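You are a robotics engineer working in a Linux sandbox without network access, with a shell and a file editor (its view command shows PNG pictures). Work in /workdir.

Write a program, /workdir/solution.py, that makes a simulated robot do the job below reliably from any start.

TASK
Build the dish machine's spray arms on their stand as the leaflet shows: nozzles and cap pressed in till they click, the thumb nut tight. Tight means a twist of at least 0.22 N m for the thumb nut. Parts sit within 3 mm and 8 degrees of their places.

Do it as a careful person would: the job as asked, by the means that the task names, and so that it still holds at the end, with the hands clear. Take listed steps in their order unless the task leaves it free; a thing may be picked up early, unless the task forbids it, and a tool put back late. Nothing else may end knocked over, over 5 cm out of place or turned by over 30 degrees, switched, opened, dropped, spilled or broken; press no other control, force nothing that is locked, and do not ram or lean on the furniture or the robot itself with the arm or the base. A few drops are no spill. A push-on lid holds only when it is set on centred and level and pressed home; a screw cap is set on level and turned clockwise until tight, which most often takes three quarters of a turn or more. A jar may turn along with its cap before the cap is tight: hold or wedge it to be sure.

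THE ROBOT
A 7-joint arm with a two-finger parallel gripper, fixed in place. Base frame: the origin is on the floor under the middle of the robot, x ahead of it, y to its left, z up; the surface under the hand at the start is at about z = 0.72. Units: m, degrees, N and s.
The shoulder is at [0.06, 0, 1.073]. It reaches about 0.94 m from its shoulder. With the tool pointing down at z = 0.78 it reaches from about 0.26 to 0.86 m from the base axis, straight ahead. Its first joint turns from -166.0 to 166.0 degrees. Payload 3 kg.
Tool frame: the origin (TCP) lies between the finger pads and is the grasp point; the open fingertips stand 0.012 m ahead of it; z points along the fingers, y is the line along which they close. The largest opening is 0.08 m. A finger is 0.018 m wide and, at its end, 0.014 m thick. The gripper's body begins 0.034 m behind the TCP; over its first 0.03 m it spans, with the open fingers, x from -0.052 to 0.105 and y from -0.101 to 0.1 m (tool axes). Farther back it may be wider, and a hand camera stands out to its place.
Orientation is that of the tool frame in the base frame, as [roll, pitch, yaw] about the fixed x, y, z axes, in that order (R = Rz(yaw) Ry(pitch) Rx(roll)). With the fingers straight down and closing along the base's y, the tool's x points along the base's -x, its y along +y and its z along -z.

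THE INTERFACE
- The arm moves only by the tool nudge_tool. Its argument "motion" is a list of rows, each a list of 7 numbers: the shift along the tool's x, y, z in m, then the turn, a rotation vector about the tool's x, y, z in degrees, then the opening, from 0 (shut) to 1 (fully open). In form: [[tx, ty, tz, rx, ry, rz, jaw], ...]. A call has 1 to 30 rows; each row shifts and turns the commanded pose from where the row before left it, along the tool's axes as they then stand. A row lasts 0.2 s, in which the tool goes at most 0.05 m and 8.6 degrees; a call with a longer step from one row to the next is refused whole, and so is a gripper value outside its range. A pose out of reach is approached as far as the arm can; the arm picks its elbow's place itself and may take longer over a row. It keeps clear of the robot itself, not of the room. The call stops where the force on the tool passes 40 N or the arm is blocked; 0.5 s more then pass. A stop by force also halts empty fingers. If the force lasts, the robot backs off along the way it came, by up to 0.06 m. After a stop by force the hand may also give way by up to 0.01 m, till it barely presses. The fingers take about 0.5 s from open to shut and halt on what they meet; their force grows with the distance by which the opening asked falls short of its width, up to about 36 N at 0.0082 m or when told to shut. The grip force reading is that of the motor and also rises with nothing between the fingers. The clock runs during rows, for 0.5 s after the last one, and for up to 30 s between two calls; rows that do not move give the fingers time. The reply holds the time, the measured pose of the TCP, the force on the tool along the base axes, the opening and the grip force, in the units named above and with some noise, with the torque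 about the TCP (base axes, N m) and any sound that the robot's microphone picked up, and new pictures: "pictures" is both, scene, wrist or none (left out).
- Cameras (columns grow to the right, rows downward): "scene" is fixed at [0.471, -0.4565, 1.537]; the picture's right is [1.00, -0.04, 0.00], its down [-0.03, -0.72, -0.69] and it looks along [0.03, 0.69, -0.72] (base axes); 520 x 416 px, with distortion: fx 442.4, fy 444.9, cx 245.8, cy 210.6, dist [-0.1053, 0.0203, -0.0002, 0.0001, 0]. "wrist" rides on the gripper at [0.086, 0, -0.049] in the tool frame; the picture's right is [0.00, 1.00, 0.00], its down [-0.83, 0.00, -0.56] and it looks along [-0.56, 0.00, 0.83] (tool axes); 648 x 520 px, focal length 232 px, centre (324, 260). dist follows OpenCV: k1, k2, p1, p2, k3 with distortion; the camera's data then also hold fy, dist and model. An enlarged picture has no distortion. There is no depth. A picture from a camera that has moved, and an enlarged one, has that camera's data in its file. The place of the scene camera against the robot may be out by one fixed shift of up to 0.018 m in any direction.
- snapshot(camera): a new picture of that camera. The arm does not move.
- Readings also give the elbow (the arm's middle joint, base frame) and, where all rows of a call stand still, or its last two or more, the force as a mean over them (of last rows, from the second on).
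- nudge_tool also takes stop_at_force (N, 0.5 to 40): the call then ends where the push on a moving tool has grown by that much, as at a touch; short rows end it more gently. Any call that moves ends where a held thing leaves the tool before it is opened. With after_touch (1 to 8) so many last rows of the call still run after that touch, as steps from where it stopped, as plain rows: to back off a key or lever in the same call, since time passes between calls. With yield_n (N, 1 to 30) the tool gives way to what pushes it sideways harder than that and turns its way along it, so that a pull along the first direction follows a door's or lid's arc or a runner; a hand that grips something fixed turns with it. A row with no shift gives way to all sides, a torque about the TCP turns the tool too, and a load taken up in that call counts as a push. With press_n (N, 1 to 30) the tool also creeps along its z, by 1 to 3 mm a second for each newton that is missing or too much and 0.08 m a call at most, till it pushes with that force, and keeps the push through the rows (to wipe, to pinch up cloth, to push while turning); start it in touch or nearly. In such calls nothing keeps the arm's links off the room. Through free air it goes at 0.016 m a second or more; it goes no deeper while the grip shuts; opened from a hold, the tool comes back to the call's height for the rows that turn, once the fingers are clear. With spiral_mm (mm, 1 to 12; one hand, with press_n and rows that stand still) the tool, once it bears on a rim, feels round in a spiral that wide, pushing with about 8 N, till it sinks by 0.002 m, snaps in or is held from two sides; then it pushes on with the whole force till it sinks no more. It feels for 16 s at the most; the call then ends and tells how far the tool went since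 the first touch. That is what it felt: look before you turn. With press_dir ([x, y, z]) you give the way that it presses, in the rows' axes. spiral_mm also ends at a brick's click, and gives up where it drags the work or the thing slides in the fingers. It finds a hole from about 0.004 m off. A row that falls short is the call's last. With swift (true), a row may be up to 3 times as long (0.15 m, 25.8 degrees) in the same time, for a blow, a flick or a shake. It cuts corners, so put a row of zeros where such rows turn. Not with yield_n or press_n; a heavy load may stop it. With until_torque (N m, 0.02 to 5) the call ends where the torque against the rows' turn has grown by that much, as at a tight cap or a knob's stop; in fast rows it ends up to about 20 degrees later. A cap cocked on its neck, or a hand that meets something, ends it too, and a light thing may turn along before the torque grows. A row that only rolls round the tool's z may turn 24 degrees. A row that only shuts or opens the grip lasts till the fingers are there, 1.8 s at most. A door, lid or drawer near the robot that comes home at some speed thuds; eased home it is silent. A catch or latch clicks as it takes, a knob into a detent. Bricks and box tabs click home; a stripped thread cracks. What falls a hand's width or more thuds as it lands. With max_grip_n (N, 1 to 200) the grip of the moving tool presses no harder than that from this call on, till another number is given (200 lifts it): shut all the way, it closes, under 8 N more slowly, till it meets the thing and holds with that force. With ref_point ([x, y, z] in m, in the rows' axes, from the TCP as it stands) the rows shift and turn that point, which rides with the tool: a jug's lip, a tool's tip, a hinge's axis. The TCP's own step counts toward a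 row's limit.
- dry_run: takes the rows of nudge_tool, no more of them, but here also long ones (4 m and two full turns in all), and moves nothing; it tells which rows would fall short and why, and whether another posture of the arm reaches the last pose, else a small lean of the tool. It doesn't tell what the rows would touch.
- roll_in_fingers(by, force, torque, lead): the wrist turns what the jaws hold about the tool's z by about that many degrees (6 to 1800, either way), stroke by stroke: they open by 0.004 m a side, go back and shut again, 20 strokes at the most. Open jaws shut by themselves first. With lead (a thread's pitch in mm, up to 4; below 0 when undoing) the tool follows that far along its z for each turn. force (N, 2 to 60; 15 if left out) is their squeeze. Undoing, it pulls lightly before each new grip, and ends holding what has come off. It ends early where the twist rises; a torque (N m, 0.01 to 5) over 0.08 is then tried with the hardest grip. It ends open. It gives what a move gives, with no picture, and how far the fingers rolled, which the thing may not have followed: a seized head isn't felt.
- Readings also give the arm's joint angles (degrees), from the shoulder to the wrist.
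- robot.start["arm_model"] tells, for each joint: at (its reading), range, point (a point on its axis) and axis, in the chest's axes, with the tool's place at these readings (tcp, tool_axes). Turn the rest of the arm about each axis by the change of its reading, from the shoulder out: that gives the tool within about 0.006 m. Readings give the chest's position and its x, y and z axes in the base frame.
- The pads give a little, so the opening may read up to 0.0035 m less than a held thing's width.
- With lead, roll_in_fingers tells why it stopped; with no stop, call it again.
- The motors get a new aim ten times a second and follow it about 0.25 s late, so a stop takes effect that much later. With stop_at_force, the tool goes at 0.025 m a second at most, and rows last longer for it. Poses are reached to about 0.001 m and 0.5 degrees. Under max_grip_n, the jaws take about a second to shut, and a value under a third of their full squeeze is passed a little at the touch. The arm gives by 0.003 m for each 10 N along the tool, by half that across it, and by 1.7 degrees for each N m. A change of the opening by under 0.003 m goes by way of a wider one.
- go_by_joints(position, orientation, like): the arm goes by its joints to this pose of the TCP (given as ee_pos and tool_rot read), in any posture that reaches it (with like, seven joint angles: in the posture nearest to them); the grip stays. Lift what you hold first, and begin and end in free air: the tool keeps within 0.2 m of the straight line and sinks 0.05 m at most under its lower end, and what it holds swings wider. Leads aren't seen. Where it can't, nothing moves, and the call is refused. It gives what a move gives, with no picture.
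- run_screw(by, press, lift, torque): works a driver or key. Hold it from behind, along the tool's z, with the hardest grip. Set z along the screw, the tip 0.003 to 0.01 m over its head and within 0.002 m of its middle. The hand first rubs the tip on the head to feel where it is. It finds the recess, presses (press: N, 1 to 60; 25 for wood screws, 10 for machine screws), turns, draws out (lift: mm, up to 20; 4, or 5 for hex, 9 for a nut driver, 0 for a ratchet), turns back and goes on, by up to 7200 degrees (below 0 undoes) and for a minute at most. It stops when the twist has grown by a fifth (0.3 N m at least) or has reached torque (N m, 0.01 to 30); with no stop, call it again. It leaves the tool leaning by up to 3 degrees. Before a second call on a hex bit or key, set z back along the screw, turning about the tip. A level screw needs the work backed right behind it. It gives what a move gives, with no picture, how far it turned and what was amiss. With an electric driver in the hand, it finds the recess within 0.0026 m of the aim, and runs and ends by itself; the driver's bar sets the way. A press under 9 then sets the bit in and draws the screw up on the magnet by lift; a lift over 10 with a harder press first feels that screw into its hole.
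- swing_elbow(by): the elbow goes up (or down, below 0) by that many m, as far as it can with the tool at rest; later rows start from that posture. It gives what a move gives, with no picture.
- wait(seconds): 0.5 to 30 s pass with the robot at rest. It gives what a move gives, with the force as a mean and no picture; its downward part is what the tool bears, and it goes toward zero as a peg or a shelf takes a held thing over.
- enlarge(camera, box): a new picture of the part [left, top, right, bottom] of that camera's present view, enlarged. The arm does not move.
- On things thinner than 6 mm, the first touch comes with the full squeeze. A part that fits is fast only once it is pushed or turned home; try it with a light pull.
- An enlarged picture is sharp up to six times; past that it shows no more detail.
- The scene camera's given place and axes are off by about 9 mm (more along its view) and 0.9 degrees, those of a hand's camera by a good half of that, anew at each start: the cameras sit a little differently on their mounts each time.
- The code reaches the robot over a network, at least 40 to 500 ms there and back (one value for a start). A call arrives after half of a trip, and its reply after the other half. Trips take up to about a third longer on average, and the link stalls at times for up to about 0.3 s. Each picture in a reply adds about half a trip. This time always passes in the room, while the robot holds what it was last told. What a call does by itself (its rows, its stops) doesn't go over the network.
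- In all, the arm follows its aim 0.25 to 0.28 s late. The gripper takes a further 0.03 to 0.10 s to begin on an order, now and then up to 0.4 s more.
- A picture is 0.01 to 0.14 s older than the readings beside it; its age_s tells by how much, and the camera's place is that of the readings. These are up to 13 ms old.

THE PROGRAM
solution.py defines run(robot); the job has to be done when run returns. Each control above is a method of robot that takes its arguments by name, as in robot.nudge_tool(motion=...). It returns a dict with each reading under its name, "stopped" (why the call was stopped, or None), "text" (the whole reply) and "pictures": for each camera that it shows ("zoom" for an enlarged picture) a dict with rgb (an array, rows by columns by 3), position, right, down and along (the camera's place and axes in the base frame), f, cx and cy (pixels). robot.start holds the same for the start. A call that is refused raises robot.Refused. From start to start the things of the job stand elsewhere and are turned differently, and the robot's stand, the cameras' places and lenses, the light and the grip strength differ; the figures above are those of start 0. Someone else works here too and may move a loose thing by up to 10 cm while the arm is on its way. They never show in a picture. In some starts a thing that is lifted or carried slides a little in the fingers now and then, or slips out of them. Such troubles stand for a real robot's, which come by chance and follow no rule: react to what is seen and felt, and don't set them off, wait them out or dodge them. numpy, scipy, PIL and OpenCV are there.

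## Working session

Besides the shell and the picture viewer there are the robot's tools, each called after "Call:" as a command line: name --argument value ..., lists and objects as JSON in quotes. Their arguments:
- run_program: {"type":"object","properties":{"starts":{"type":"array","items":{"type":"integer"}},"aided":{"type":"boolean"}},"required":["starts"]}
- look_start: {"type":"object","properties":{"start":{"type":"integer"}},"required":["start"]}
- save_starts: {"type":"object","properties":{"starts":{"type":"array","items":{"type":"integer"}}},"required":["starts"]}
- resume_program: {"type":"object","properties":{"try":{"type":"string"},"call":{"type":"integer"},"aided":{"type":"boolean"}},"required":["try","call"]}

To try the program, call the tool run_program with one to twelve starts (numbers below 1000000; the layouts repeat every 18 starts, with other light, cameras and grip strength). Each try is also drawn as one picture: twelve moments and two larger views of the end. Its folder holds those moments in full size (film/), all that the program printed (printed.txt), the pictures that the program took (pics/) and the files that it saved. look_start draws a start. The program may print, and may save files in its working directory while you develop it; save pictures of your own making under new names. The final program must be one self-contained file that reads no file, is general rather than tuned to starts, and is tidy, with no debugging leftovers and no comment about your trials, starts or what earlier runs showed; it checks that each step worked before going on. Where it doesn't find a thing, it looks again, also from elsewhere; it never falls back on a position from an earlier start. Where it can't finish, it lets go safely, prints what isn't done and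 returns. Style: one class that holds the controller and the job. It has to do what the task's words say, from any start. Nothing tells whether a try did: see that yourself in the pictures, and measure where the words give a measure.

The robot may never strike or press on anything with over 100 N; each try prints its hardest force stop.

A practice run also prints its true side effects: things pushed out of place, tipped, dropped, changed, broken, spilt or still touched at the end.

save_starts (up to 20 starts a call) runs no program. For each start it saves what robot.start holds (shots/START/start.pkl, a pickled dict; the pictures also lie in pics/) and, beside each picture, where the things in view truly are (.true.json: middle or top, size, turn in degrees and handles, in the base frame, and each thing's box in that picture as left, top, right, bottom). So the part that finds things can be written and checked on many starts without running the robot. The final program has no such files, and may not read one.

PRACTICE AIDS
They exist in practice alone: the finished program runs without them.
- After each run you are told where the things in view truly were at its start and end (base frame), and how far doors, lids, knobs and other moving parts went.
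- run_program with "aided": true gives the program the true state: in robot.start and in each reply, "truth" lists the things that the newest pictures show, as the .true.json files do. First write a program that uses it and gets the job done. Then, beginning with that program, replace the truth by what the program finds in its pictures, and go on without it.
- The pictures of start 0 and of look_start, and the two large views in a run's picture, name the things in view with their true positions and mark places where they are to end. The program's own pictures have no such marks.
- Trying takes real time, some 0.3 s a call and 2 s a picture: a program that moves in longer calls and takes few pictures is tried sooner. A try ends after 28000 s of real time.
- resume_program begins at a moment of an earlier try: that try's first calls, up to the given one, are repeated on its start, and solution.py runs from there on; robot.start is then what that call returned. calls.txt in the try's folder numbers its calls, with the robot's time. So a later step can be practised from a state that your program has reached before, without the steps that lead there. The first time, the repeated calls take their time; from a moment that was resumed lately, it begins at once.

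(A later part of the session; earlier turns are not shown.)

Call:
run_program --starts '[144,156,1000,2001,3002,4003,5004,6005]'

```text
start 144: the program ran to its end; ended at 927 s after 547 calls; force stops 0; side effects: none; picture: runs/049_start144/film.png
truly, at the start (base frame, m): spindle stand middle [0.471, 0.339, 0.785], turned -45.0 degrees; thrust ring middle [0.086, 0.473, 0.733], turned 105.0 degrees; square hub middle [0.206, 0.417, 0.763], turned 20.0 degrees; long wash arm middle [0.358, 0.217, 0.73], turned -45.0 degrees; square spacer middle [0.352, 0.558, 0.74], turned -166.0 degrees; short rinse arm middle [0.146, 0.731, 0.733], turned 179.0 degrees; bronze collar middle [0.289, 0.643, 0.733], turned 163.0 degrees; thumb nut middle [0.173, 0.561, 0.736], turned 119.0 degrees; spindle cap middle [0.313, 0.462, 0.729], turned -22.0 degrees; wash nozzle middle [0.645, 0.39, 0.732], turned -150.0 degrees; wash nozzle middle [0.422, 0.077, 0.732], turned -136.0 degrees; wash nozzle middle [0.655, -0.092, 0.732], turned -144.0 degrees; wash nozzle middle [0.762, 0.206, 0.729], turned 168.0 degrees; wash nozzle middle [0.875, 0.138, 0.732], turned 112.0 degrees; wash nozzle middle [0.853, 0.012, 0.732], turned 40.0 degrees; corner nozzle middle [0.55, -0.052, 0.732], turned -140.0 degrees
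truly, at the end (base frame, m): spindle stand middle [0.471, 0.339, 0.785], turned -45.0 degrees; thrust ring middle [0.471, 0.339, 0.74], turned 11.0 degrees; long wash arm middle [0.471, 0.339, 0.765], turned -45.0 degrees; square spacer middle [0.471, 0.339, 0.787], turned 134.0 degrees; short rinse arm middle [0.471, 0.339, 0.806], turned 43.0 degrees; bronze collar middle [0.471, 0.338, 0.819], turned 168.0 degrees; thumb nut middle [0.471, 0.339, 0.832], turned 36.0 degrees; spindle cap middle [0.471, 0.339, 0.85], turned -32.0 degrees; wash nozzle middle [0.407, 0.403, 0.778], turned -179.0 degrees; wash nozzle middle [0.508, 0.302, 0.778], turned 154.0 degrees; wash nozzle middle [0.434, 0.376, 0.778], turned 57.0 degrees; wash nozzle middle [0.563, 0.247, 0.778], turned 1.0 degrees; wash nozzle middle [0.379, 0.431, 0.778], turned 104.0 degrees; wash nozzle middle [0.535, 0.274, 0.778], turned 47.0 degrees; corner nozzle middle [0.351, 0.458, 0.778], turned -45.0 degrees; corner nozzle middle [0.59, 0.219, 0.778], turned 75.0 degrees
The thumb nut is tightened with 0.36 N m.
The spray arms are built.

start 156: the program ran to its end; ended at 912 s after 548 calls; force stops 0; side effects: none; picture: runs/049_start156/film.png
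truly, at the start (base frame, m): spindle stand middle [0.496, -0.172, 0.785], turned -91.0 degrees; thrust ring middle [0.602, 0.268, 0.731], turned -10.0 degrees; square hub middle [0.56, 0.152, 0.763], turned 79.0 degrees; long wash arm middle [0.314, -0.147, 0.73], turned -89.0 degrees; square spacer middle [0.581, 0.074, 0.737], turned 159.0 degrees; short rinse arm middle [0.428, 0.336, 0.733], turned 161.0 degrees; bronze collar middle [0.265, 0.137, 0.725], turned -4.0 degrees; thumb nut middle [0.334, 0.145, 0.736], turned -74.0 degrees; spindle cap middle [0.495, 0.135, 0.736], turned -63.0 degrees; wash nozzle middle [0.378, -0.572, 0.732], turned -3.0 degrees; wash nozzle middle [0.283, -0.396, 0.732], turned 48.0 degrees; wash nozzle middle [0.248, -0.282, 0.732], turned 30.0 degrees; wash nozzle middle [0.39, -0.254, 0.732], turned 5.0 degrees; wash nozzle middle [0.377, -0.307, 0.732], turned 83.0 degrees; wash nozzle middle [0.306, -0.555, 0.732], turned -180.0 degrees; corner nozzle middle [0.255, -0.417, 0.732], turned 135.0 degrees
truly, at the end (base frame, m): spindle stand middle [0.496, -0.172, 0.785], turned -91.0 degrees; long wash arm middle [0.496, -0.172, 0.765], turned -91.0 degrees; square spacer middle [0.496, -0.172, 0.787], turned 177.0 degrees; short rinse arm middle [0.496, -0.172, 0.806], turned 175.0 degrees; bronze collar middle [0.496, -0.172, 0.819], turned -32.0 degrees; thumb nut middle [0.496, -0.172, 0.832], turned 161.0 degrees; spindle cap middle [0.496, -0.172, 0.85], turned -115.0 degrees; wash nozzle middle [0.495, -0.224, 0.778], turned 59.0 degrees; wash nozzle middle [0.499, -0.042, 0.778], turned 74.0 degrees; wash nozzle middle [0.498, -0.081, 0.778], turned 128.0 degrees; wash nozzle middle [0.494, -0.263, 0.778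], turned 31.0 degrees; wash nozzle middle [0.497, -0.12, 0.778], turned -163.0 degrees; wash nozzle middle [0.493, -0.302, 0.778], turned -122.0 degrees; corner nozzle middle [0.5, -0.003, 0.778], turned -146.0 degrees; corner nozzle middle [0.492, -0.341, 0.778], turned 81.0 degrees; rinse nozzle middle [0.55, -0.177, 0.817], turned -151.0 degrees
The thumb nut is tightened with 0.50 N m.
The spray arms are built.

start 1000: the program ran to its end; ended at 868 s after 515 calls; force stops 0; side effects: none; picture: runs/049_start1000/film.png
truly, at the start (base frame, m): spindle stand middle [0.469, -0.067, 0.785], turned -84.0 degrees; thrust ring middle [0.497, 0.19, 0.733], turned 3.0 degrees; square hub middle [0.428, 0.206, 0.763], turned 81.0 degrees; long wash arm middle [0.308, -0.04, 0.73], turned -90.0 degrees; square spacer middle [0.547, 0.281, 0.74], turned -32.0 degrees; short rinse arm middle [0.475, 0.445, 0.728], turned -168.0 degrees; bronze collar middle [0.571, 0.184, 0.73], turned -43.0 degrees; thumb nut middle [0.292, 0.36, 0.736], turned 171.0 degrees; spindle cap middle [0.34, 0.362, 0.736], turned 56.0 degrees; wash nozzle middle [0.58, -0.356, 0.732], turned -70.0 degrees; wash nozzle middle [0.47, -0.452, 0.732], turned -120.0 degrees; wash nozzle middle [0.284, -0.309, 0.732], turned 147.0 degrees; wash nozzle middle [0.359, -0.216, 0.732], turned -115.0 degrees; wash nozzle middle [0.291, -0.411, 0.732], turned -176.0 degrees; wash nozzle middle [0.35, -0.533, 0.732], turned -103.0 degrees; corner nozzle middle [0.408, -0.472, 0.732], turned -155.0 degrees
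truly, at the end (base frame, m): spindle stand middle [0.469, -0.067, 0.785], turned -84.0 degrees; thrust ring middle [0.469, -0.068, 0.74], turned -55.0 degrees; long wash arm middle [0.469, -0.067, 0.765], turned 96.0 degrees; square spacer middle [0.469, -0.067, 0.787], turned -86.0 degrees; short rinse arm middle [0.469, -0.067, 0.806], turned -178.0 degrees; bronze collar middle [0.468, -0.068, 0.819], turned -8.0 degrees; thumb nut middle [0.469, -0.067, 0.832], turned -39.0 degrees; spindle cap middle [0.469, -0.067, 0.85], turned -31.0 degrees; wash nozzle middle [0.481, -0.197, 0.778], turned -29.0 degrees; wash nozzle middle [0.478, -0.158, 0.778], turned -121.0 degrees; wash nozzle middle [0.474, -0.119, 0.778], turned 113.0 degrees; wash nozzle middle [0.464, -0.016, 0.778], turned -1.0 degrees; wash nozzle middle [0.46, 0.023, 0.778], turned -122.0 degrees; wash nozzle middle [0.456, 0.062, 0.778], turned -70.0 degrees; corner nozzle middle [0.452, 0.101, 0.778], turned -66.0 degrees; corner nozzle middle [0.485, -0.236, 0.778], turned 57.0 degrees
The thumb nut is tightened with 0.45 N m.
The spray arms are built.

start 2001: the program ran to its end; ended at 997 s after 533 calls; force stops 0; side effects: none; picture: runs/049_start2001/film.png
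truly, at the start (base frame, m): spindle stand middle [0.467, 0.468, 0.785], turned -43.0 degrees; thrust ring middle [0.303, 0.782, 0.725], turned 90.0 degrees; square hub middle [0.261, 0.57, 0.76], turned 140.0 degrees; long wash arm middle [0.322, 0.341, 0.73], turned -42.0 degrees; square spacer middle [0.184, 0.594, 0.74], turned -116.0 degrees; short rinse arm middle [0.054, 0.727, 0.734], turned 81.0 degrees; bronze collar middle [0.25, 0.313, 0.725], turned -73.0 degrees; thumb nut middle [0.296, 0.666, 0.736], turned -11.0 degrees; spindle cap middle [0.243, 0.699, 0.736], turned -127.0 degrees; wash nozzle middle [0.524, 0.09, 0.732], turned 76.0 degrees; wash nozzle middle [0.746, 0.047, 0.732], turned 24.0 degrees; wash nozzle middle [0.547, 0.271, 0.732], turned 135.0 degrees; wash nozzle middle [0.467, 0.295, 0.732], turned 33.0 degrees; wash nozzle middle [0.693, 0.379, 0.732], turned 137.0 degrees; wash nozzle middle [0.654, 0.432, 0.732], turned 142.0 degrees; corner nozzle middle [0.299, 0.252, 0.732], turned -115.0 degrees
truly, at the end (base frame, m): spindle stand middle [0.467, 0.468, 0.785], turned -43.0 degrees; thrust ring middle [0.466, 0.468, 0.74], turned 66.0 degrees; square hub middle [0.466, 0.468, 0.779], turned 135.0 degrees; long wash arm middle [0.466, 0.468, 0.765], turned -43.0 degrees; square spacer middle [0.466, 0.468, 0.787], turned -134.0 degrees; short rinse arm middle [0.466, 0.468, 0.806], turned 43.0 degrees; bronze collar middle [0.467, 0.468, 0.819], turned -104.0 degrees; thumb nut middle [0.467, 0.468, 0.832], turned -83.0 degrees; spindle cap middle [0.467, 0.468, 0.85], turned -119.0 degrees; wash nozzle middle [0.399, 0.529, 0.778], turned 81.0 degrees; wash nozzle middle [0.562, 0.379, 0.778], turned 17.0 degrees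; wash nozzle middle [0.371, 0.556, 0.778], turned -172.0 degrees; wash nozzle middle [0.428, 0.503, 0.778], turned 154.0 degrees; wash nozzle middle [0.505, 0.432, 0.778], turned 58.0 degrees; wash nozzle middle [0.533, 0.406, 0.778], turned 178.0 degrees; corner nozzle middle [0.342, 0.582, 0.778], turned -168.0 degrees
The thumb nut is tightened with 0.41 N m.
The spray arms are built.

start 3002: the program ran to its end; ended at 859 s after 535 calls; force stops 0; side effects: none; picture: runs/049_start3002/film.png
truly, at the start (base frame, m): spindle stand middle [0.515, 0.428, 0.785], turned -48.0 degrees; thrust ring middle [0.222, 0.542, 0.733], turned 132.0 degrees; square hub middle [0.119, 0.518, 0.755], turned -23.0 degrees; long wash arm middle [0.393, 0.322, 0.73], turned -49.0 degrees; square spacer middle [0.385, 0.703, 0.74], turned -133.0 degrees; short rinse arm middle [0.17, 0.751, 0.734], turned 22.0 degrees; bronze collar middle [0.305, 0.586, 0.733], turned 43.0 degrees; thumb nut middle [0.158, 0.602, 0.736], turned 77.0 degrees; spindle cap middle [0.521, 0.629, 0.729], turned 107.0 degrees; wash nozzle middle [0.828, 0.279, 0.732], turned -123.0 degrees; wash nozzle middle [0.769, 0.35, 0.729], turned -69.0 degrees; wash nozzle middle [0.761, 0.072, 0.732], turned -102.0 degrees; wash nozzle middle [0.372, 0.248, 0.732], turned -125.0 degrees; wash nozzle middle [0.796, 0.365, 0.732], turned 3.0 degrees; wash nozzle middle [0.676, 0.434, 0.732], turned 158.0 degrees; corner nozzle middle [0.588, 0.048, 0.729], turned -37.0 degrees
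truly, at the end (base frame, m): spindle stand middle [0.515, 0.428, 0.785], turned -48.0 degrees; long wash arm middle [0.516, 0.428, 0.765], turned -48.0 degrees; square spacer middle [0.515, 0.428, 0.787], turned -139.0 degrees; short rinse arm middle [0.516, 0.428, 0.806], turned 39.0 degrees; bronze collar middle [0.515, 0.427, 0.819], turned -10.0 degrees; thumb nut middle [0.515, 0.428, 0.832], turned -4.0 degrees; spindle cap middle [0.515, 0.428, 0.85], turned 153.0 degrees; wash nozzle middle [0.577, 0.361, 0.778], turned -154.0 degrees; wash nozzle middle [0.603, 0.332, 0.778], turned -63.0 degrees; wash nozzle middle [0.551, 0.389, 0.778], turned 79.0 degrees; wash nozzle middle [0.454, 0.495, 0.778], turned -118.0 degrees; wash nozzle middle [0.428, 0.524, 0.778], turned 91.0 degrees; wash nozzle middle [0.481, 0.466, 0.778], turned -167.0 degrees; corner nozzle middle [0.402, 0.553, 0.778], turned -46.0 degrees; corner nozzle middle [0.63, 0.303, 0.778], turned -46.0 degrees; rinse nozzle middle [0.594, 0.49, 0.817], turned 103.0 degrees
The thumb nut is tightened with 0.45 N m.
The spray arms are built.

start 4003: the program ran to its end; ended at 863 s after 495 calls; force stops 0; side effects: none; picture: runs/049_start4003/film.png
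truly, at the start (base frame, m): spindle stand middle [0.402, 0.345, 0.785], turned -45.0 degrees; thrust ring middle [-0.028, 0.479, 0.725], turned 52.0 degrees; square hub middle [0.473, 0.502, 0.755], turned -21.0 degrees; long wash arm middle [0.279, 0.233, 0.73], turned -46.0 degrees; square spacer middle [0.121, 0.434, 0.74], turned 1.0 degrees; short rinse arm middle [0.07, 0.637, 0.735], turned 38.0 degrees; bronze collar middle [0.269, 0.527, 0.733], turned 63.0 degrees; thumb nut middle [0.308, 0.577, 0.736], turned 145.0 degrees; spindle cap middle [0.095, 0.326, 0.729], turned 67.0 degrees; wash nozzle middle [0.172, 0.246, 0.732], turned 20.0 degrees; wash nozzle middle [0.423, 0.164, 0.732], turned -110.0 degrees; wash nozzle middle [0.784, 0.105, 0.732], turned -171.0 degrees; wash nozzle middle [0.73, 0.172, 0.732], turned -146.0 degrees; wash nozzle middle [0.676, 0.017, 0.732], turned -116.0 degrees; wash nozzle middle [0.52, 0.175, 0.732], turned 121.0 degrees; corner nozzle middle [0.503, 0.438, 0.732], turned 21.0 degrees
truly, at the end (base frame, m): spindle stand middle [0.401, 0.345, 0.785], turned -45.0 degrees; thrust ring middle [0.402, 0.345, 0.74], turned 54.0 degrees; square hub middle [0.401, 0.345, 0.779], turned -47.0 degrees; long wash arm middle [0.401, 0.345, 0.765], turned -45.0 degrees; square spacer middle [0.401, 0.345, 0.787], turned -47.0 degrees; short rinse arm middle [0.401, 0.345, 0.806], turned 41.0 degrees; bronze collar middle [0.401, 0.345, 0.819], turned 50.0 degrees; thumb nut middle [0.401, 0.345, 0.832], turned 27.0 degrees; spindle cap middle [0.401, 0.345, 0.85], turned 69.0 degrees; wash nozzle middle [0.493, 0.253, 0.778], turned -42.0 degrees; wash nozzle middle [0.365, 0.382, 0.778], turned -29.0 degrees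; wash nozzle middle [0.466, 0.28, 0.778], turned -82.0 degrees; wash nozzle middle [0.337, 0.409, 0.778], turned -56.0 degrees; wash nozzle middle [0.438, 0.308, 0.778], turned -134.0 degrees; wash nozzle middle [0.31, 0.437, 0.778], turned 167.0 degrees; corner nozzle middle [0.282, 0.465, 0.778], turned -18.0 degrees
The thumb nut is tightened with 0.45 N m.
The spray arms are built.

start 5004: the program ran to its end; ended at 893 s after 564 calls; force stops 0; side effects: none; picture: runs/049_start5004/film.png
truly, at the start (base frame, m): spindle stand middle [0.471, 0.339, 0.785], turned -45.0 degrees; thrust ring middle [0.086, 0.473, 0.733], turned 105.0 degrees; square hub middle [0.206, 0.417, 0.763], turned 20.0 degrees; long wash arm middle [0.358, 0.217, 0.73], turned -45.0 degrees; square spacer middle [0.352, 0.558, 0.74], turned -166.0 degrees; short rinse arm middle [0.146, 0.731, 0.733], turned 179.0 degrees; bronze collar middle [0.289, 0.643, 0.733], turned 163.0 degrees; thumb nut middle [0.173, 0.561, 0.736], turned 119.0 degrees; spindle cap middle [0.313, 0.462, 0.729], turned -22.0 degrees; wash nozzle middle [0.645, 0.39, 0.732], turned -150.0 degrees; wash nozzle middle [0.422, 0.077, 0.732], turned -136.0 degrees; wash nozzle middle [0.655, -0.092, 0.732], turned -144.0 degrees; wash nozzle middle [0.762, 0.206, 0.729], turned 168.0 degrees; wash nozzle middle [0.875, 0.138, 0.732], turned 112.0 degrees; wash nozzle middle [0.853, 0.012, 0.732], turned 40.0 degrees; corner nozzle middle [0.55, -0.052, 0.732], turned -140.0 degrees
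truly, at the end (base frame, m): spindle stand middle [0.471, 0.339, 0.785], turned -45.0 degrees; long wash arm middle [0.471, 0.338, 0.765], turned -45.0 degrees; square spacer middle [0.472, 0.338, 0.787], turned 133.0 degrees; short rinse arm middle [0.471, 0.338, 0.806], turned 41.0 degrees; bronze collar middle [0.471, 0.339, 0.819], turned 152.0 degrees; thumb nut middle [0.471, 0.339, 0.832], turned -37.0 degrees; spindle cap middle [0.471, 0.339, 0.85], turned -78.0 degrees; wash nozzle middle [0.435, 0.375, 0.778], turned -75.0 degrees; wash nozzle middle [0.508, 0.301, 0.778], turned 157.0 degrees; wash nozzle middle [0.407, 0.403, 0.778], turned -158.0 degrees; wash nozzle middle [0.38, 0.431, 0.778], turned 150.0 degrees; wash nozzle middle [0.563, 0.246, 0.778], turned -128.0 degrees; wash nozzle middle [0.535, 0.273, 0.778], turned 125.0 degrees; corner nozzle middle [0.59, 0.218, 0.778], turned -114.0 degrees; corner nozzle middle [0.352, 0.458, 0.778], turned 46.0 degrees; rinse nozzle middle [0.547, 0.404, 0.817], turned 56.0 degrees
The thumb nut is tightened with 0.49 N m.
The spray arms are built.

start 6005: the program ran to its end; ended at 775 s after 515 calls; force stops 0; side effects: none; picture: runs/049_start6005/film.png
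truly, at the start (base frame, m): spindle stand middle [0.533, 0.334, 0.785], turned -44.0 degrees; thrust ring middle [0.366, 0.554, 0.733], turned -51.0 degrees; square hub middle [0.447, 0.613, 0.759], turned -115.0 degrees; long wash arm middle [0.437, 0.24, 0.73], turned -45.0 degrees; square spacer middle [0.361, 0.701, 0.736], turned -51.0 degrees; short rinse arm middle [0.145, 0.576, 0.735], turned -141.0 degrees; bronze collar middle [0.276, 0.486, 0.733], turned 49.0 degrees; thumb nut middle [0.517, 0.527, 0.728], turned -55.0 degrees; spindle cap middle [0.293, 0.588, 0.736], turned 170.0 degrees; wash nozzle middle [0.542, 0.045, 0.732], turned 144.0 degrees; wash nozzle middle [0.516, 0.085, 0.732], turned -148.0 degrees; wash nozzle middle [0.92, 0.079, 0.732], turned 34.0 degrees; wash nozzle middle [0.674, 0.339, 0.732], turned -94.0 degrees; wash nozzle middle [0.855, 0.03, 0.732], turned 1.0 degrees; wash nozzle middle [0.408, 0.19, 0.732], turned 172.0 degrees; corner nozzle middle [0.66, 0.182, 0.732], turned 124.0 degrees
truly, at the end (base frame, m): spindle stand middle [0.533, 0.334, 0.785], turned -44.0 degrees; thrust ring middle [0.533, 0.334, 0.74], turned -88.0 degrees; long wash arm middle [0.533, 0.334, 0.765], turned -44.0 degrees; square spacer middle [0.533, 0.334, 0.787], turned -136.0 degrees; short rinse arm middle [0.533, 0.334, 0.806], turned -138.0 degrees; bronze collar middle [0.532, 0.334, 0.819], turned -23.0 degrees; thumb nut middle [0.533, 0.334, 0.832], turned -148.0 degrees; spindle cap middle [0.533, 0.334, 0.85], turned 107.0 degrees; wash nozzle middle [0.468, 0.398, 0.778], turned 135.0 degrees; wash nozzle middle [0.57, 0.298, 0.778], turned 151.0 degrees; wash nozzle middle [0.626, 0.243, 0.778], turned 24.0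 degrees; wash nozzle middle [0.598, 0.27, 0.778], turned -134.0 degrees; wash nozzle middle [0.44, 0.425, 0.778], turned 107.0 degrees; wash nozzle middle [0.496, 0.37, 0.778], turned -115.0 degrees; corner nozzle middle [0.654, 0.216, 0.778], turned 124.0 degrees; corner nozzle middle [0.412, 0.452, 0.778], turned -10.0 degrees
The thumb nut is tightened with 0.45 N m.
The spray arms are built.
```

Call:
run_program --starts '[18001,18002,18004,18005,18006,18009,18015,18017]'

```text
start 18001: the program ran to its end; ended at 849 s after 495 calls; force stops 0; side effects: none; picture: runs/050_start18001/film.png
truly, at the start (base frame, m): spindle stand middle [0.452, 0.358, 0.785], turned -46.0 degrees; thrust ring middle [0.147, 0.389, 0.73], turned 171.0 degrees; square hub middle [0.202, 0.482, 0.763], turned 160.0 degrees; long wash arm middle [0.372, 0.222, 0.73], turned -41.0 degrees; square spacer middle [0.332, 0.612, 0.74], turned 152.0 degrees; short rinse arm middle [0.091, 0.538, 0.736], turned -131.0 degrees; bronze collar middle [0.203, 0.709, 0.73], turned 22.0 degrees; thumb nut middle [0.221, 0.566, 0.736], turned -76.0 degrees; spindle cap middle [0.044, 0.585, 0.729], turned 31.0 degrees; wash nozzle middle [0.432, 0.074, 0.732], turned -158.0 degrees; wash nozzle middle [0.637, 0.241, 0.732], turned 7.0 degrees; wash nozzle middle [0.766, 0.211, 0.732], turned 9.0 degrees; wash nozzle middle [0.505, 0.045, 0.732], turned 159.0 degrees; wash nozzle middle [0.509, -0.023, 0.732], turned -133.0 degrees; wash nozzle middle [0.743, 0.172, 0.732], turned -92.0 degrees; corner nozzle middle [0.587, 0.38, 0.732], turned 127.0 degrees
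truly, at the end (base frame, m): spindle stand middle [0.452, 0.358, 0.785], turned -46.0 degrees; long wash arm middle [0.452, 0.358, 0.765], turned -46.0 degrees; square spacer middle [0.452, 0.358, 0.787], turned 132.0 degrees; short rinse arm middle [0.452, 0.358, 0.806], turned -140.0 degrees; bronze collar middle [0.452, 0.358, 0.819], turned -107.0 degrees; thumb nut middle [0.452, 0.358, 0.832], turned -154.0 degrees; spindle cap middle [0.452, 0.358, 0.85], turned -34.0 degrees; wash nozzle middle [0.416, 0.395, 0.778], turned -43.0 degrees; wash nozzle middle [0.389, 0.423, 0.778], turned 1.0 degrees; wash nozzle middle [0.361, 0.451, 0.778], turned 32.0 degrees; wash nozzle middle [0.488, 0.32, 0.778], turned 90.0 degrees; wash nozzle middle [0.515, 0.292, 0.778], turned -53.0 degrees; wash nozzle middle [0.542, 0.264, 0.778], turned -51.0 degrees; corner nozzle middle [0.334, 0.48, 0.778], turned 175.0 degrees; corner nozzle middle [0.569, 0.236, 0.778], turned 69.0 degrees; rinse nozzle middle [0.494, 0.393, 0.817], turned -131.0 degrees
The thumb nut is tightened with 0.45 N m.
The spray arms are built.

start 18002: the program ran to its end; ended at 795 s after 523 calls; force stops 1, the hardest at 40 N; side effects: none; picture: runs/050_start18002/film.png
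truly, at the start (base frame, m): spindle stand middle [0.405, 0.375, 0.785], turned -43.0 degrees; thrust ring middle [0.415, 0.605, 0.725], turned 102.0 degrees; square hub middle [0.202, 0.489, 0.763], turned -116.0 degrees; long wash arm middle [0.316, 0.27, 0.73], turned -46.0 degrees; square spacer middle [0.113, 0.515, 0.74], turned 89.0 degrees; short rinse arm middle [0.206, 0.748, 0.736], turned -44.0 degrees; bronze collar middle [0.136, 0.445, 0.733], turned -110.0 degrees; thumb nut middle [-0.007, 0.548, 0.732], turned -143.0 degrees; spindle cap middle [0.016, 0.649, 0.729], turned 151.0 degrees; wash nozzle middle [0.756, 0.019, 0.732], turned -95.0 degrees; wash nozzle middle [0.502, 0.182, 0.732], turned -24.0 degrees; wash nozzle middle [0.372, 0.103, 0.732], turned -57.0 degrees; wash nozzle middle [0.498, 0.011, 0.732], turned -111.0 degrees; wash nozzle middle [0.772, 0.174, 0.732], turned 92.0 degrees; wash nozzle middle [0.539, 0.223, 0.732], turned 128.0 degrees; corner nozzle middle [0.55, 0.494, 0.732], turned -160.0 degrees
truly, at the end (base frame, m): spindle stand middle [0.405, 0.375, 0.785], turned -43.0 degrees; long wash arm middle [0.406, 0.375, 0.765], turned -43.0 degrees; square spacer middle [0.405, 0.375, 0.787], turned 45.0 degrees; short rinse arm middle [0.406, 0.375, 0.806], turned -137.0 degrees; bronze collar middle [0.405, 0.375, 0.819], turned -123.0 degrees; thumb nut middle [0.405, 0.375, 0.832], turned 98.0 degrees; spindle cap middle [0.405, 0.375, 0.85], turned 60.0 degrees; wash nozzle middle [0.472, 0.313, 0.778], turned -82.0 degrees; wash nozzle middle [0.444, 0.339, 0.778], turned -147.0 degrees; wash nozzle middle [0.368, 0.41, 0.778], turned 66.0 degrees; wash nozzle middle [0.339, 0.437, 0.778], turned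 -113.0 degrees; wash nozzle middle [0.31, 0.463, 0.778], turned 175.0 degrees; wash nozzle middle [0.501, 0.286, 0.778], turned 141.0 degrees; corner nozzle middle [0.529, 0.259, 0.778], turned -140.0 degrees; corner nozzle middle [0.282, 0.49, 0.778], turned -179.0 degrees; rinse nozzle middle [0.479, 0.443, 0.817], turned -62.0 degrees
The thumb nut is tightened with 0.45 N m.
The spray arms are built.

start 18004: the program ran to its end; ended at 1062 s after 597 calls; force stops 0; side effects: none; picture: runs/050_start18004/film.png
truly, at the start (base frame, m): spindle stand middle [0.449, 0.464, 0.785], turned -45.0 degrees; thrust ring middle [0.238, 0.654, 0.733], turned 15.0 degrees; square hub middle [0.315, 0.712, 0.763], turned -51.0 degrees; long wash arm middle [0.305, 0.31, 0.73], turned -49.0 degrees; square spacer middle [0.094, 0.79, 0.732], turned 156.0 degrees; short rinse arm middle [0.175, 0.622, 0.736], turned -46.0 degrees; bronze collar middle [0.202, 0.776, 0.733], turned -142.0 degrees; thumb nut middle [0.104, 0.486, 0.728], turned 113.0 degrees; spindle cap middle [0.321, 0.619, 0.729], turned -110.0 degrees; wash nozzle middle [0.61, 0.429, 0.732], turned 82.0 degrees; wash nozzle middle [0.795, 0.227, 0.732], turned 21.0 degrees; wash nozzle middle [0.701, 0.337, 0.732], turned 65.0 degrees; wash nozzle middle [0.551, 0.066, 0.732], turned 73.0 degrees; wash nozzle middle [0.772, 0.296, 0.732], turned 26.0 degrees; wash nozzle middle [0.414, 0.29, 0.732], turned 40.0 degrees; corner nozzle middle [0.477, 0.08, 0.732], turned 156.0 degrees
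truly, at the end (base frame, m): spindle stand middle [0.449, 0.464, 0.785], turned -45.0 degrees; thrust ring middle [0.449, 0.464, 0.74], turned -28.0 degrees; square hub middle [0.449, 0.464, 0.779], turned -47.0 degrees; long wash arm middle [0.449, 0.464, 0.765], turned -46.0 degrees; square spacer middle [0.449, 0.464, 0.787], turned 43.0 degrees; short rinse arm middle [0.449, 0.464, 0.806], turned -139.0 degrees; bronze collar middle [0.449, 0.464, 0.819], turned 108.0 degrees; thumb nut middle [0.449, 0.464, 0.832], turned -30.0 degrees; spindle cap middle [0.449, 0.464, 0.85], turned -138.0 degrees; wash nozzle middle [0.513, 0.399, 0.778], turned 110.0 degrees; wash nozzle middle [0.54, 0.371, 0.778], turned -10.0 degrees; wash nozzle middle [0.486, 0.427, 0.778], turned 43.0 degrees; wash nozzle middle [0.386, 0.529, 0.778], turned 129.0 degrees; wash nozzle middle [0.358, 0.557, 0.778], turned 34.0 degrees; wash nozzle middle [0.413, 0.501, 0.778], turned 144.0 degrees; corner nozzle middle [0.568, 0.344, 0.778], turned -174.0 degrees
The thumb nut is tightened with 0.49 N m.
The spray arms are built.

start 18005: the program ran to its end; ended at 839 s after 495 calls; force stops 0; side effects: none; picture: runs/050_start18005/film.png
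truly, at the start (base frame, m): spindle stand middle [0.402, 0.399, 0.785], turned -44.0 degrees; thrust ring middle [0.276, 0.698, 0.733], turned 53.0 degrees; square hub middle [0.209, 0.618, 0.763], turned 175.0 degrees; long wash arm middle [0.284, 0.32, 0.73], turned -46.0 degrees; square spacer middle [0.443, 0.543, 0.732], turned 23.0 degrees; short rinse arm middle [-0.009, 0.697, 0.733], turned 5.0 degrees; bronze collar middle [0.131, 0.643, 0.733], turned -101.0 degrees; thumb nut middle [0.082, 0.446, 0.728], turned -142.0 degrees; spindle cap middle [0.176, 0.761, 0.736], turned -91.0 degrees; wash nozzle middle [0.288, 0.222, 0.732], turned 143.0 degrees; wash nozzle middle [0.452, 0.089, 0.732], turned -154.0 degrees; wash nozzle middle [0.596, -0.038, 0.732], turned 167.0 degrees; wash nozzle middle [0.678, 0.038, 0.732], turned 144.0 degrees; wash nozzle middle [0.42, 0.143, 0.732], turned 165.0 degrees; wash nozzle middle [0.731, 0.283, 0.732], turned 111.0 degrees; corner nozzle middle [0.598, 0.39, 0.732], turned -67.0 degrees
truly, at the end (base frame, m): spindle stand middle [0.402, 0.399, 0.785], turned -44.0 degrees; long wash arm middle [0.402, 0.399, 0.765], turned -44.0 degrees; square spacer middle [0.402, 0.399, 0.787], turned 44.0 degrees; short rinse arm middle [0.402, 0.399, 0.806], turned 42.0 degrees; bronze collar middle [0.402, 0.399, 0.819], turned -143.0 degrees; thumb nut middle [0.402, 0.399, 0.832], turned 87.0 degrees; spindle cap middle [0.402, 0.399, 0.85], turned -42.0 degrees; wash nozzle middle [0.44, 0.363, 0.778], turned -5.0 degrees; wash nozzle middle [0.337, 0.462, 0.778], turned -95.0 degrees; wash nozzle middle [0.496, 0.309, 0.778], turned -119.0 degrees; wash nozzle middle [0.309, 0.489, 0.778], turned -160.0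 degrees; wash nozzle middle [0.468, 0.336, 0.778], turned 109.0 degrees; corner nozzle middle [0.524, 0.282, 0.778], turned -96.0 degrees; corner nozzle middle [0.28, 0.516, 0.778], turned 143.0 degrees; rinse nozzle middle [0.328, 0.332, 0.817], turned 75.0 degrees; rinse nozzle middle [0.443, 0.436, 0.817], turned -99.0 degrees
The thumb nut is tightened with 0.48 N m.
The spray arms are built.

start 18006: the program ran to its end; ended at 749 s after 503 calls; force stops 0; side effects: none; picture: runs/050_start18006/film.png
truly, at the start (base frame, m): spindle stand middle [0.398, -0.285, 0.785], turned -122.0 degrees; thrust ring middle [0.606, 0.126, 0.725], turned 149.0 degrees; square hub middle [0.353, -0.045, 0.755], turned 163.0 degrees; long wash arm middle [0.282, -0.217, 0.73], turned -135.0 degrees; square spacer middle [0.588, -0.023, 0.74], turned 166.0 degrees; short rinse arm middle [0.758, -0.181, 0.733], turned 49.0 degrees; bronze collar middle [0.666, -0.07, 0.733], turned -147.0 degrees; thumb nut middle [0.831, -0.009, 0.728], turned -174.0 degrees; spindle cap middle [0.67, -0.18, 0.736], turned -151.0 degrees; wash nozzle middle [0.18, -0.525, 0.739], turned 161.0 degrees; wash nozzle middle [-0.016, -0.43, 0.732], turned -73.0 degrees; wash nozzle middle [0.212, -0.667, 0.732], turned 41.0 degrees; wash nozzle middle [0.191, -0.235, 0.732], turned -44.0 degrees; wash nozzle middle [0.108, -0.313, 0.732], turned -42.0 degrees; wash nozzle middle [0.287, -0.471, 0.732], turned 51.0 degrees; corner nozzle middle [0.388, -0.481, 0.732], turned -146.0 degrees
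truly, at the end (base frame, m): spindle stand middle [0.398, -0.285, 0.785], turned -122.0 degrees; thrust ring middle [0.397, -0.285, 0.74], turned 153.0 degrees; long wash arm middle [0.397, -0.285, 0.765], turned -122.0 degrees; square spacer middle [0.398, -0.285, 0.787], turned 146.0 degrees; short rinse arm middle [0.397, -0.285, 0.806], turned -36.0 degrees; bronze collar middle [0.398, -0.286, 0.819], turned 136.0 degrees; thumb nut middle [0.398, -0.285, 0.832], turned -16.0 degrees; spindle cap middle [0.398, -0.285, 0.85], turned -159.0 degrees; wash nozzle middle [0.328, -0.395, 0.778], turned -149.0 degrees; wash nozzle middle [0.446, -0.208, 0.778], turned -46.0 degrees; wash nozzle middle [0.369, -0.329, 0.778], turned -74.0 degrees; wash nozzle middle [0.467, -0.175, 0.778], turned -62.0 degrees; wash nozzle middle [0.425, -0.241, 0.778], turned 53.0 degrees; wash nozzle middle [0.349, -0.362, 0.778], turned 80.0 degrees; corner nozzle middle [0.307, -0.428, 0.778], turned -133.0 degrees; corner nozzle middle [0.488, -0.142, 0.778], turned -68.0 degrees
The thumb nut is tightened with 0.47 N m.
The spray arms are built.

start 18009: the program ran to its end; ended at 748 s after 514 calls; force stops 0; side effects: none; picture: runs/050_start18009/film.png
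truly, at the start (base frame, m): spindle stand middle [0.408, 0.274, 0.785], turned -50.0 degrees; thrust ring middle [0.119, 0.474, 0.733], turned 74.0 degrees; square hub middle [0.032, 0.421, 0.755], turned -67.0 degrees; long wash arm middle [0.295, 0.169, 0.73], turned -43.0 degrees; square spacer middle [0.245, 0.408, 0.737], turned -119.0 degrees; short rinse arm middle [0.078, 0.658, 0.732], turned -101.0 degrees; bronze collar middle [0.29, 0.617, 0.733], turned 93.0 degrees; thumb nut middle [0.385, 0.514, 0.728], turned 111.0 degrees; spindle cap middle [0.289, 0.522, 0.736], turned 30.0 degrees; wash nozzle middle [0.535, 0.124, 0.729], turned 47.0 degrees; wash nozzle middle [0.787, 0.103, 0.732], turned -156.0 degrees; wash nozzle middle [0.636, -0.117, 0.732], turned -75.0 degrees; wash nozzle middle [0.48, 0.454, 0.732], turned -128.0 degrees; wash nozzle middle [0.698, -0.031, 0.732], turned -1.0 degrees; wash nozzle middle [0.593, 0.299, 0.732], turned -114.0 degrees; corner nozzle middle [0.461, -0.007, 0.732], turned 10.0 degrees
truly, at the end (base frame, m): spindle stand middle [0.408, 0.274, 0.785], turned -50.0 degrees; thrust ring middle [0.409, 0.274, 0.74], turned 87.0 degrees; long wash arm middle [0.408, 0.274, 0.765], turned -50.0 degrees; square spacer middle [0.408, 0.274, 0.787], turned 129.0 degrees; short rinse arm middle [0.408, 0.274, 0.806], turned -143.0 degrees; bronze collar middle [0.409, 0.274, 0.819], turned -1.0 degrees; thumb nut middle [0.408, 0.274, 0.832], turned 3.0 degrees; spindle cap middle [0.408, 0.274, 0.85], turned 26.0 degrees; wash nozzle middle [0.324, 0.373, 0.778], turned -155.0 degrees; wash nozzle middle [0.492, 0.174, 0.778], turned -108.0 degrees; wash nozzle middle [0.467, 0.204, 0.778], turned -2.0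 degrees; wash nozzle middle [0.349, 0.343, 0.778], turned -96.0 degrees; wash nozzle middle [0.442, 0.234, 0.778], turned 73.0 degrees; wash nozzle middle [0.375, 0.313, 0.778], turned -33.0 degrees; corner nozzle middle [0.299, 0.403, 0.778], turned 45.0 degrees; corner nozzle middle [0.517, 0.145, 0.778], turned -141.0 degrees
The thumb nut is tightened with 0.39 N m.
The spray arms are built.

start 18015: the program ran to its end; ended at 819 s after 540 calls; force stops 0; side effects: none; picture: runs/050_start18015/film.png
truly, at the start (base frame, m): spindle stand middle [0.363, 0.348, 0.785], turned -45.0 degrees; thrust ring middle [0.025, 0.417, 0.729], turned 132.0 degrees; square hub middle [0.124, 0.5, 0.763], turned 74.0 degrees; long wash arm middle [0.246, 0.26, 0.73], turned -45.0 degrees; square spacer middle [0.071, 0.55, 0.74], turned 150.0 degrees; short rinse arm middle [-0.008, 0.605, 0.736], turned 41.0 degrees; bronze collar middle [0.007, 0.518, 0.733], turned -52.0 degrees; thumb nut middle [0.219, 0.637, 0.736], turned 128.0 degrees; spindle cap middle [-0.001, 0.763, 0.729], turned 135.0 degrees; wash nozzle middle [0.637, 0.023, 0.732], turned 174.0 degrees; wash nozzle middle [0.417, 0.196, 0.729], turned 27.0 degrees; wash nozzle middle [0.549, 0.327, 0.732], turned 148.0 degrees; wash nozzle middle [0.398, 0.191, 0.732], turned 161.0 degrees; wash nozzle middle [0.488, -0.017, 0.732], turned -49.0 degrees; wash nozzle middle [0.306, 0.131, 0.732], turned -53.0 degrees; corner nozzle middle [0.344, 0.07, 0.732], turned -43.0 degrees
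truly, at the end (base frame, m): spindle stand middle [0.362, 0.348, 0.785], turned -45.0 degrees; long wash arm middle [0.363, 0.348, 0.765], turned -45.0 degrees; square spacer middle [0.362, 0.348, 0.787], turned 134.0 degrees; short rinse arm middle [0.363, 0.348, 0.806], turned 42.0 degrees; bronze collar middle [0.362, 0.348, 0.819], turned -125.0 degrees; thumb nut middle [0.362, 0.348, 0.832], turned -30.0 degrees; spindle cap middle [0.362, 0.348, 0.85], turned 89.0 degrees; wash nozzle middle [0.428, 0.284, 0.778], turned 172.0 degrees; wash nozzle middle [0.27, 0.439, 0.778], turned -149.0 degrees; wash nozzle middle [0.4, 0.312, 0.778], turned 76.0 degrees; wash nozzle middle [0.326, 0.385, 0.778], turned -151.0 degrees; wash nozzle middle [0.298, 0.412, 0.778], turned -41.0 degrees; wash nozzle middle [0.455, 0.257, 0.778], turned -79.0 degrees; corner nozzle middle [0.242, 0.467, 0.778], turned -31.0 degrees; corner nozzle middle [0.483, 0.23, 0.778], turned -39.0 degrees; rinse nozzle middle [0.437, 0.414, 0.817], turned -91.0 degrees
The thumb nut is tightened with 0.49 N m.
The spray arms are built.

start 18017: the program ran to its end; ended at 921 s after 486 calls; force stops 0; side effects: none; picture: runs/050_start18017/film.png
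truly, at the start (base frame, m): spindle stand middle [0.601, 0.066, 0.785], turned -84.0 degrees; thrust ring middle [0.368, 0.473, 0.725], turned -77.0 degrees; square hub middle [0.56, 0.394, 0.763], turned -148.0 degrees; long wash arm middle [0.408, 0.06, 0.73], turned -90.0 degrees; square spacer middle [0.535, 0.586, 0.732], turned 62.0 degrees; short rinse arm middle [0.567, 0.47, 0.736], turned -5.0 degrees; bronze collar middle [0.361, 0.324, 0.725], turned 109.0 degrees; thumb nut middle [0.442, 0.323, 0.736], turned 112.0 degrees; spindle cap middle [0.675, 0.404, 0.736], turned 81.0 degrees; wash nozzle middle [0.358, 0.157, 0.732], turned -14.0 degrees; wash nozzle middle [0.47, -0.379, 0.732], turned -150.0 degrees; wash nozzle middle [0.469, -0.064, 0.732], turned 160.0 degrees; wash nozzle middle [0.746, -0.058, 0.732], turned -134.0 degrees; wash nozzle middle [0.357, -0.087, 0.732], turned 48.0 degrees; wash nozzle middle [0.547, -0.397, 0.732], turned 98.0 degrees; corner nozzle middle [0.711, -0.387, 0.732], turned -143.0 degrees
truly, at the end (base frame, m): spindle stand middle [0.601, 0.066, 0.785], turned -84.0 degrees; thrust ring middle [0.601, 0.067, 0.74], turned 173.0 degrees; long wash arm middle [0.601, 0.066, 0.765], turned -85.0 degrees; square spacer middle [0.601, 0.066, 0.787], turned 4.0 degrees; short rinse arm middle [0.601, 0.066, 0.806], turned 2.0 degrees; bronze collar middle [0.601, 0.066, 0.819], turned 78.0 degrees; thumb nut middle [0.601, 0.066, 0.832], turned -16.0 degrees; spindle cap middle [0.601, 0.066, 0.85], turned 0.0 degrees; wash nozzle middle [0.606, 0.014, 0.778], turned -104.0 degrees; wash nozzle middle [0.614, -0.063, 0.778], turned -147.0 degrees; wash nozzle middle [0.596, 0.118, 0.778], turned 153.0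 degrees; wash nozzle middle [0.593, 0.157, 0.778], turned -149.0 degrees; wash nozzle middle [0.61, -0.025, 0.778], turned 8.0 degrees; wash nozzle middle [0.589, 0.195, 0.778], turned -138.0 degrees; corner nozzle middle [0.617, -0.102, 0.778], turned -63.0 degrees; corner nozzle middle [0.585, 0.234, 0.778], turned 155.0 degrees
The thumb nut is tightened with 0.45 N m.
The spray arms are built.
```

```bash
cd /workdir && python3 - <<'E'
import glob,cv2,numpy as np,os
ims=[];rows=[]
def tile(f,t):
    im=cv2.resize(cv2.imread(f),(260,208),interpolation=cv2.INTER_AREA); cv2.putText(im,t+' '+os.path.basename(f)[:3],(3,16),0,0.5,(0,0,255),2); return im
for d in sorted(glob.glob('runs/049_*')+glob.glob('runs/050_*')):
    s=d.split('start')[1]
    im=cv2.imread(d+'/film.png')[600:880,710:1210].copy(); cv2.putText(im,s,(5,25),0,0.9,(0,0,255),2); ims.append(im)
    P=sorted(glob.glob(d+'/pics/*.png')); W=[i for i,p in enumerate(P) if 'wrist' in p and int(os.path.basename(p)[:3])>34]
    if W: print(s,[os.path.basename(P[i])[:3] for i in W])
    for i in W[::2]:
        if i-3 in W: continue
        j=i
        while j in W: j+=3
        rows.append(np.hstack([tile(P[k],s) for k in (i-3,i-2,i-1,i,j)]))
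cv2.imwrite('tmp/end.png',np.vstack([np.hstack(ims[i:i+4]) for i in range(0,16,4)]))
cv2.imwrite('tmp/srch.png',np.vstack(rows))
E
cmp solution.py runs/050_start18017/solution.py && echo same
```

```text
144 ['226', '232']
156 ['075', '081']
5004 ['245', '250']
18004 ['242', '247', '302', '307', '442', '448']
18015 ['338', '344']
same
```

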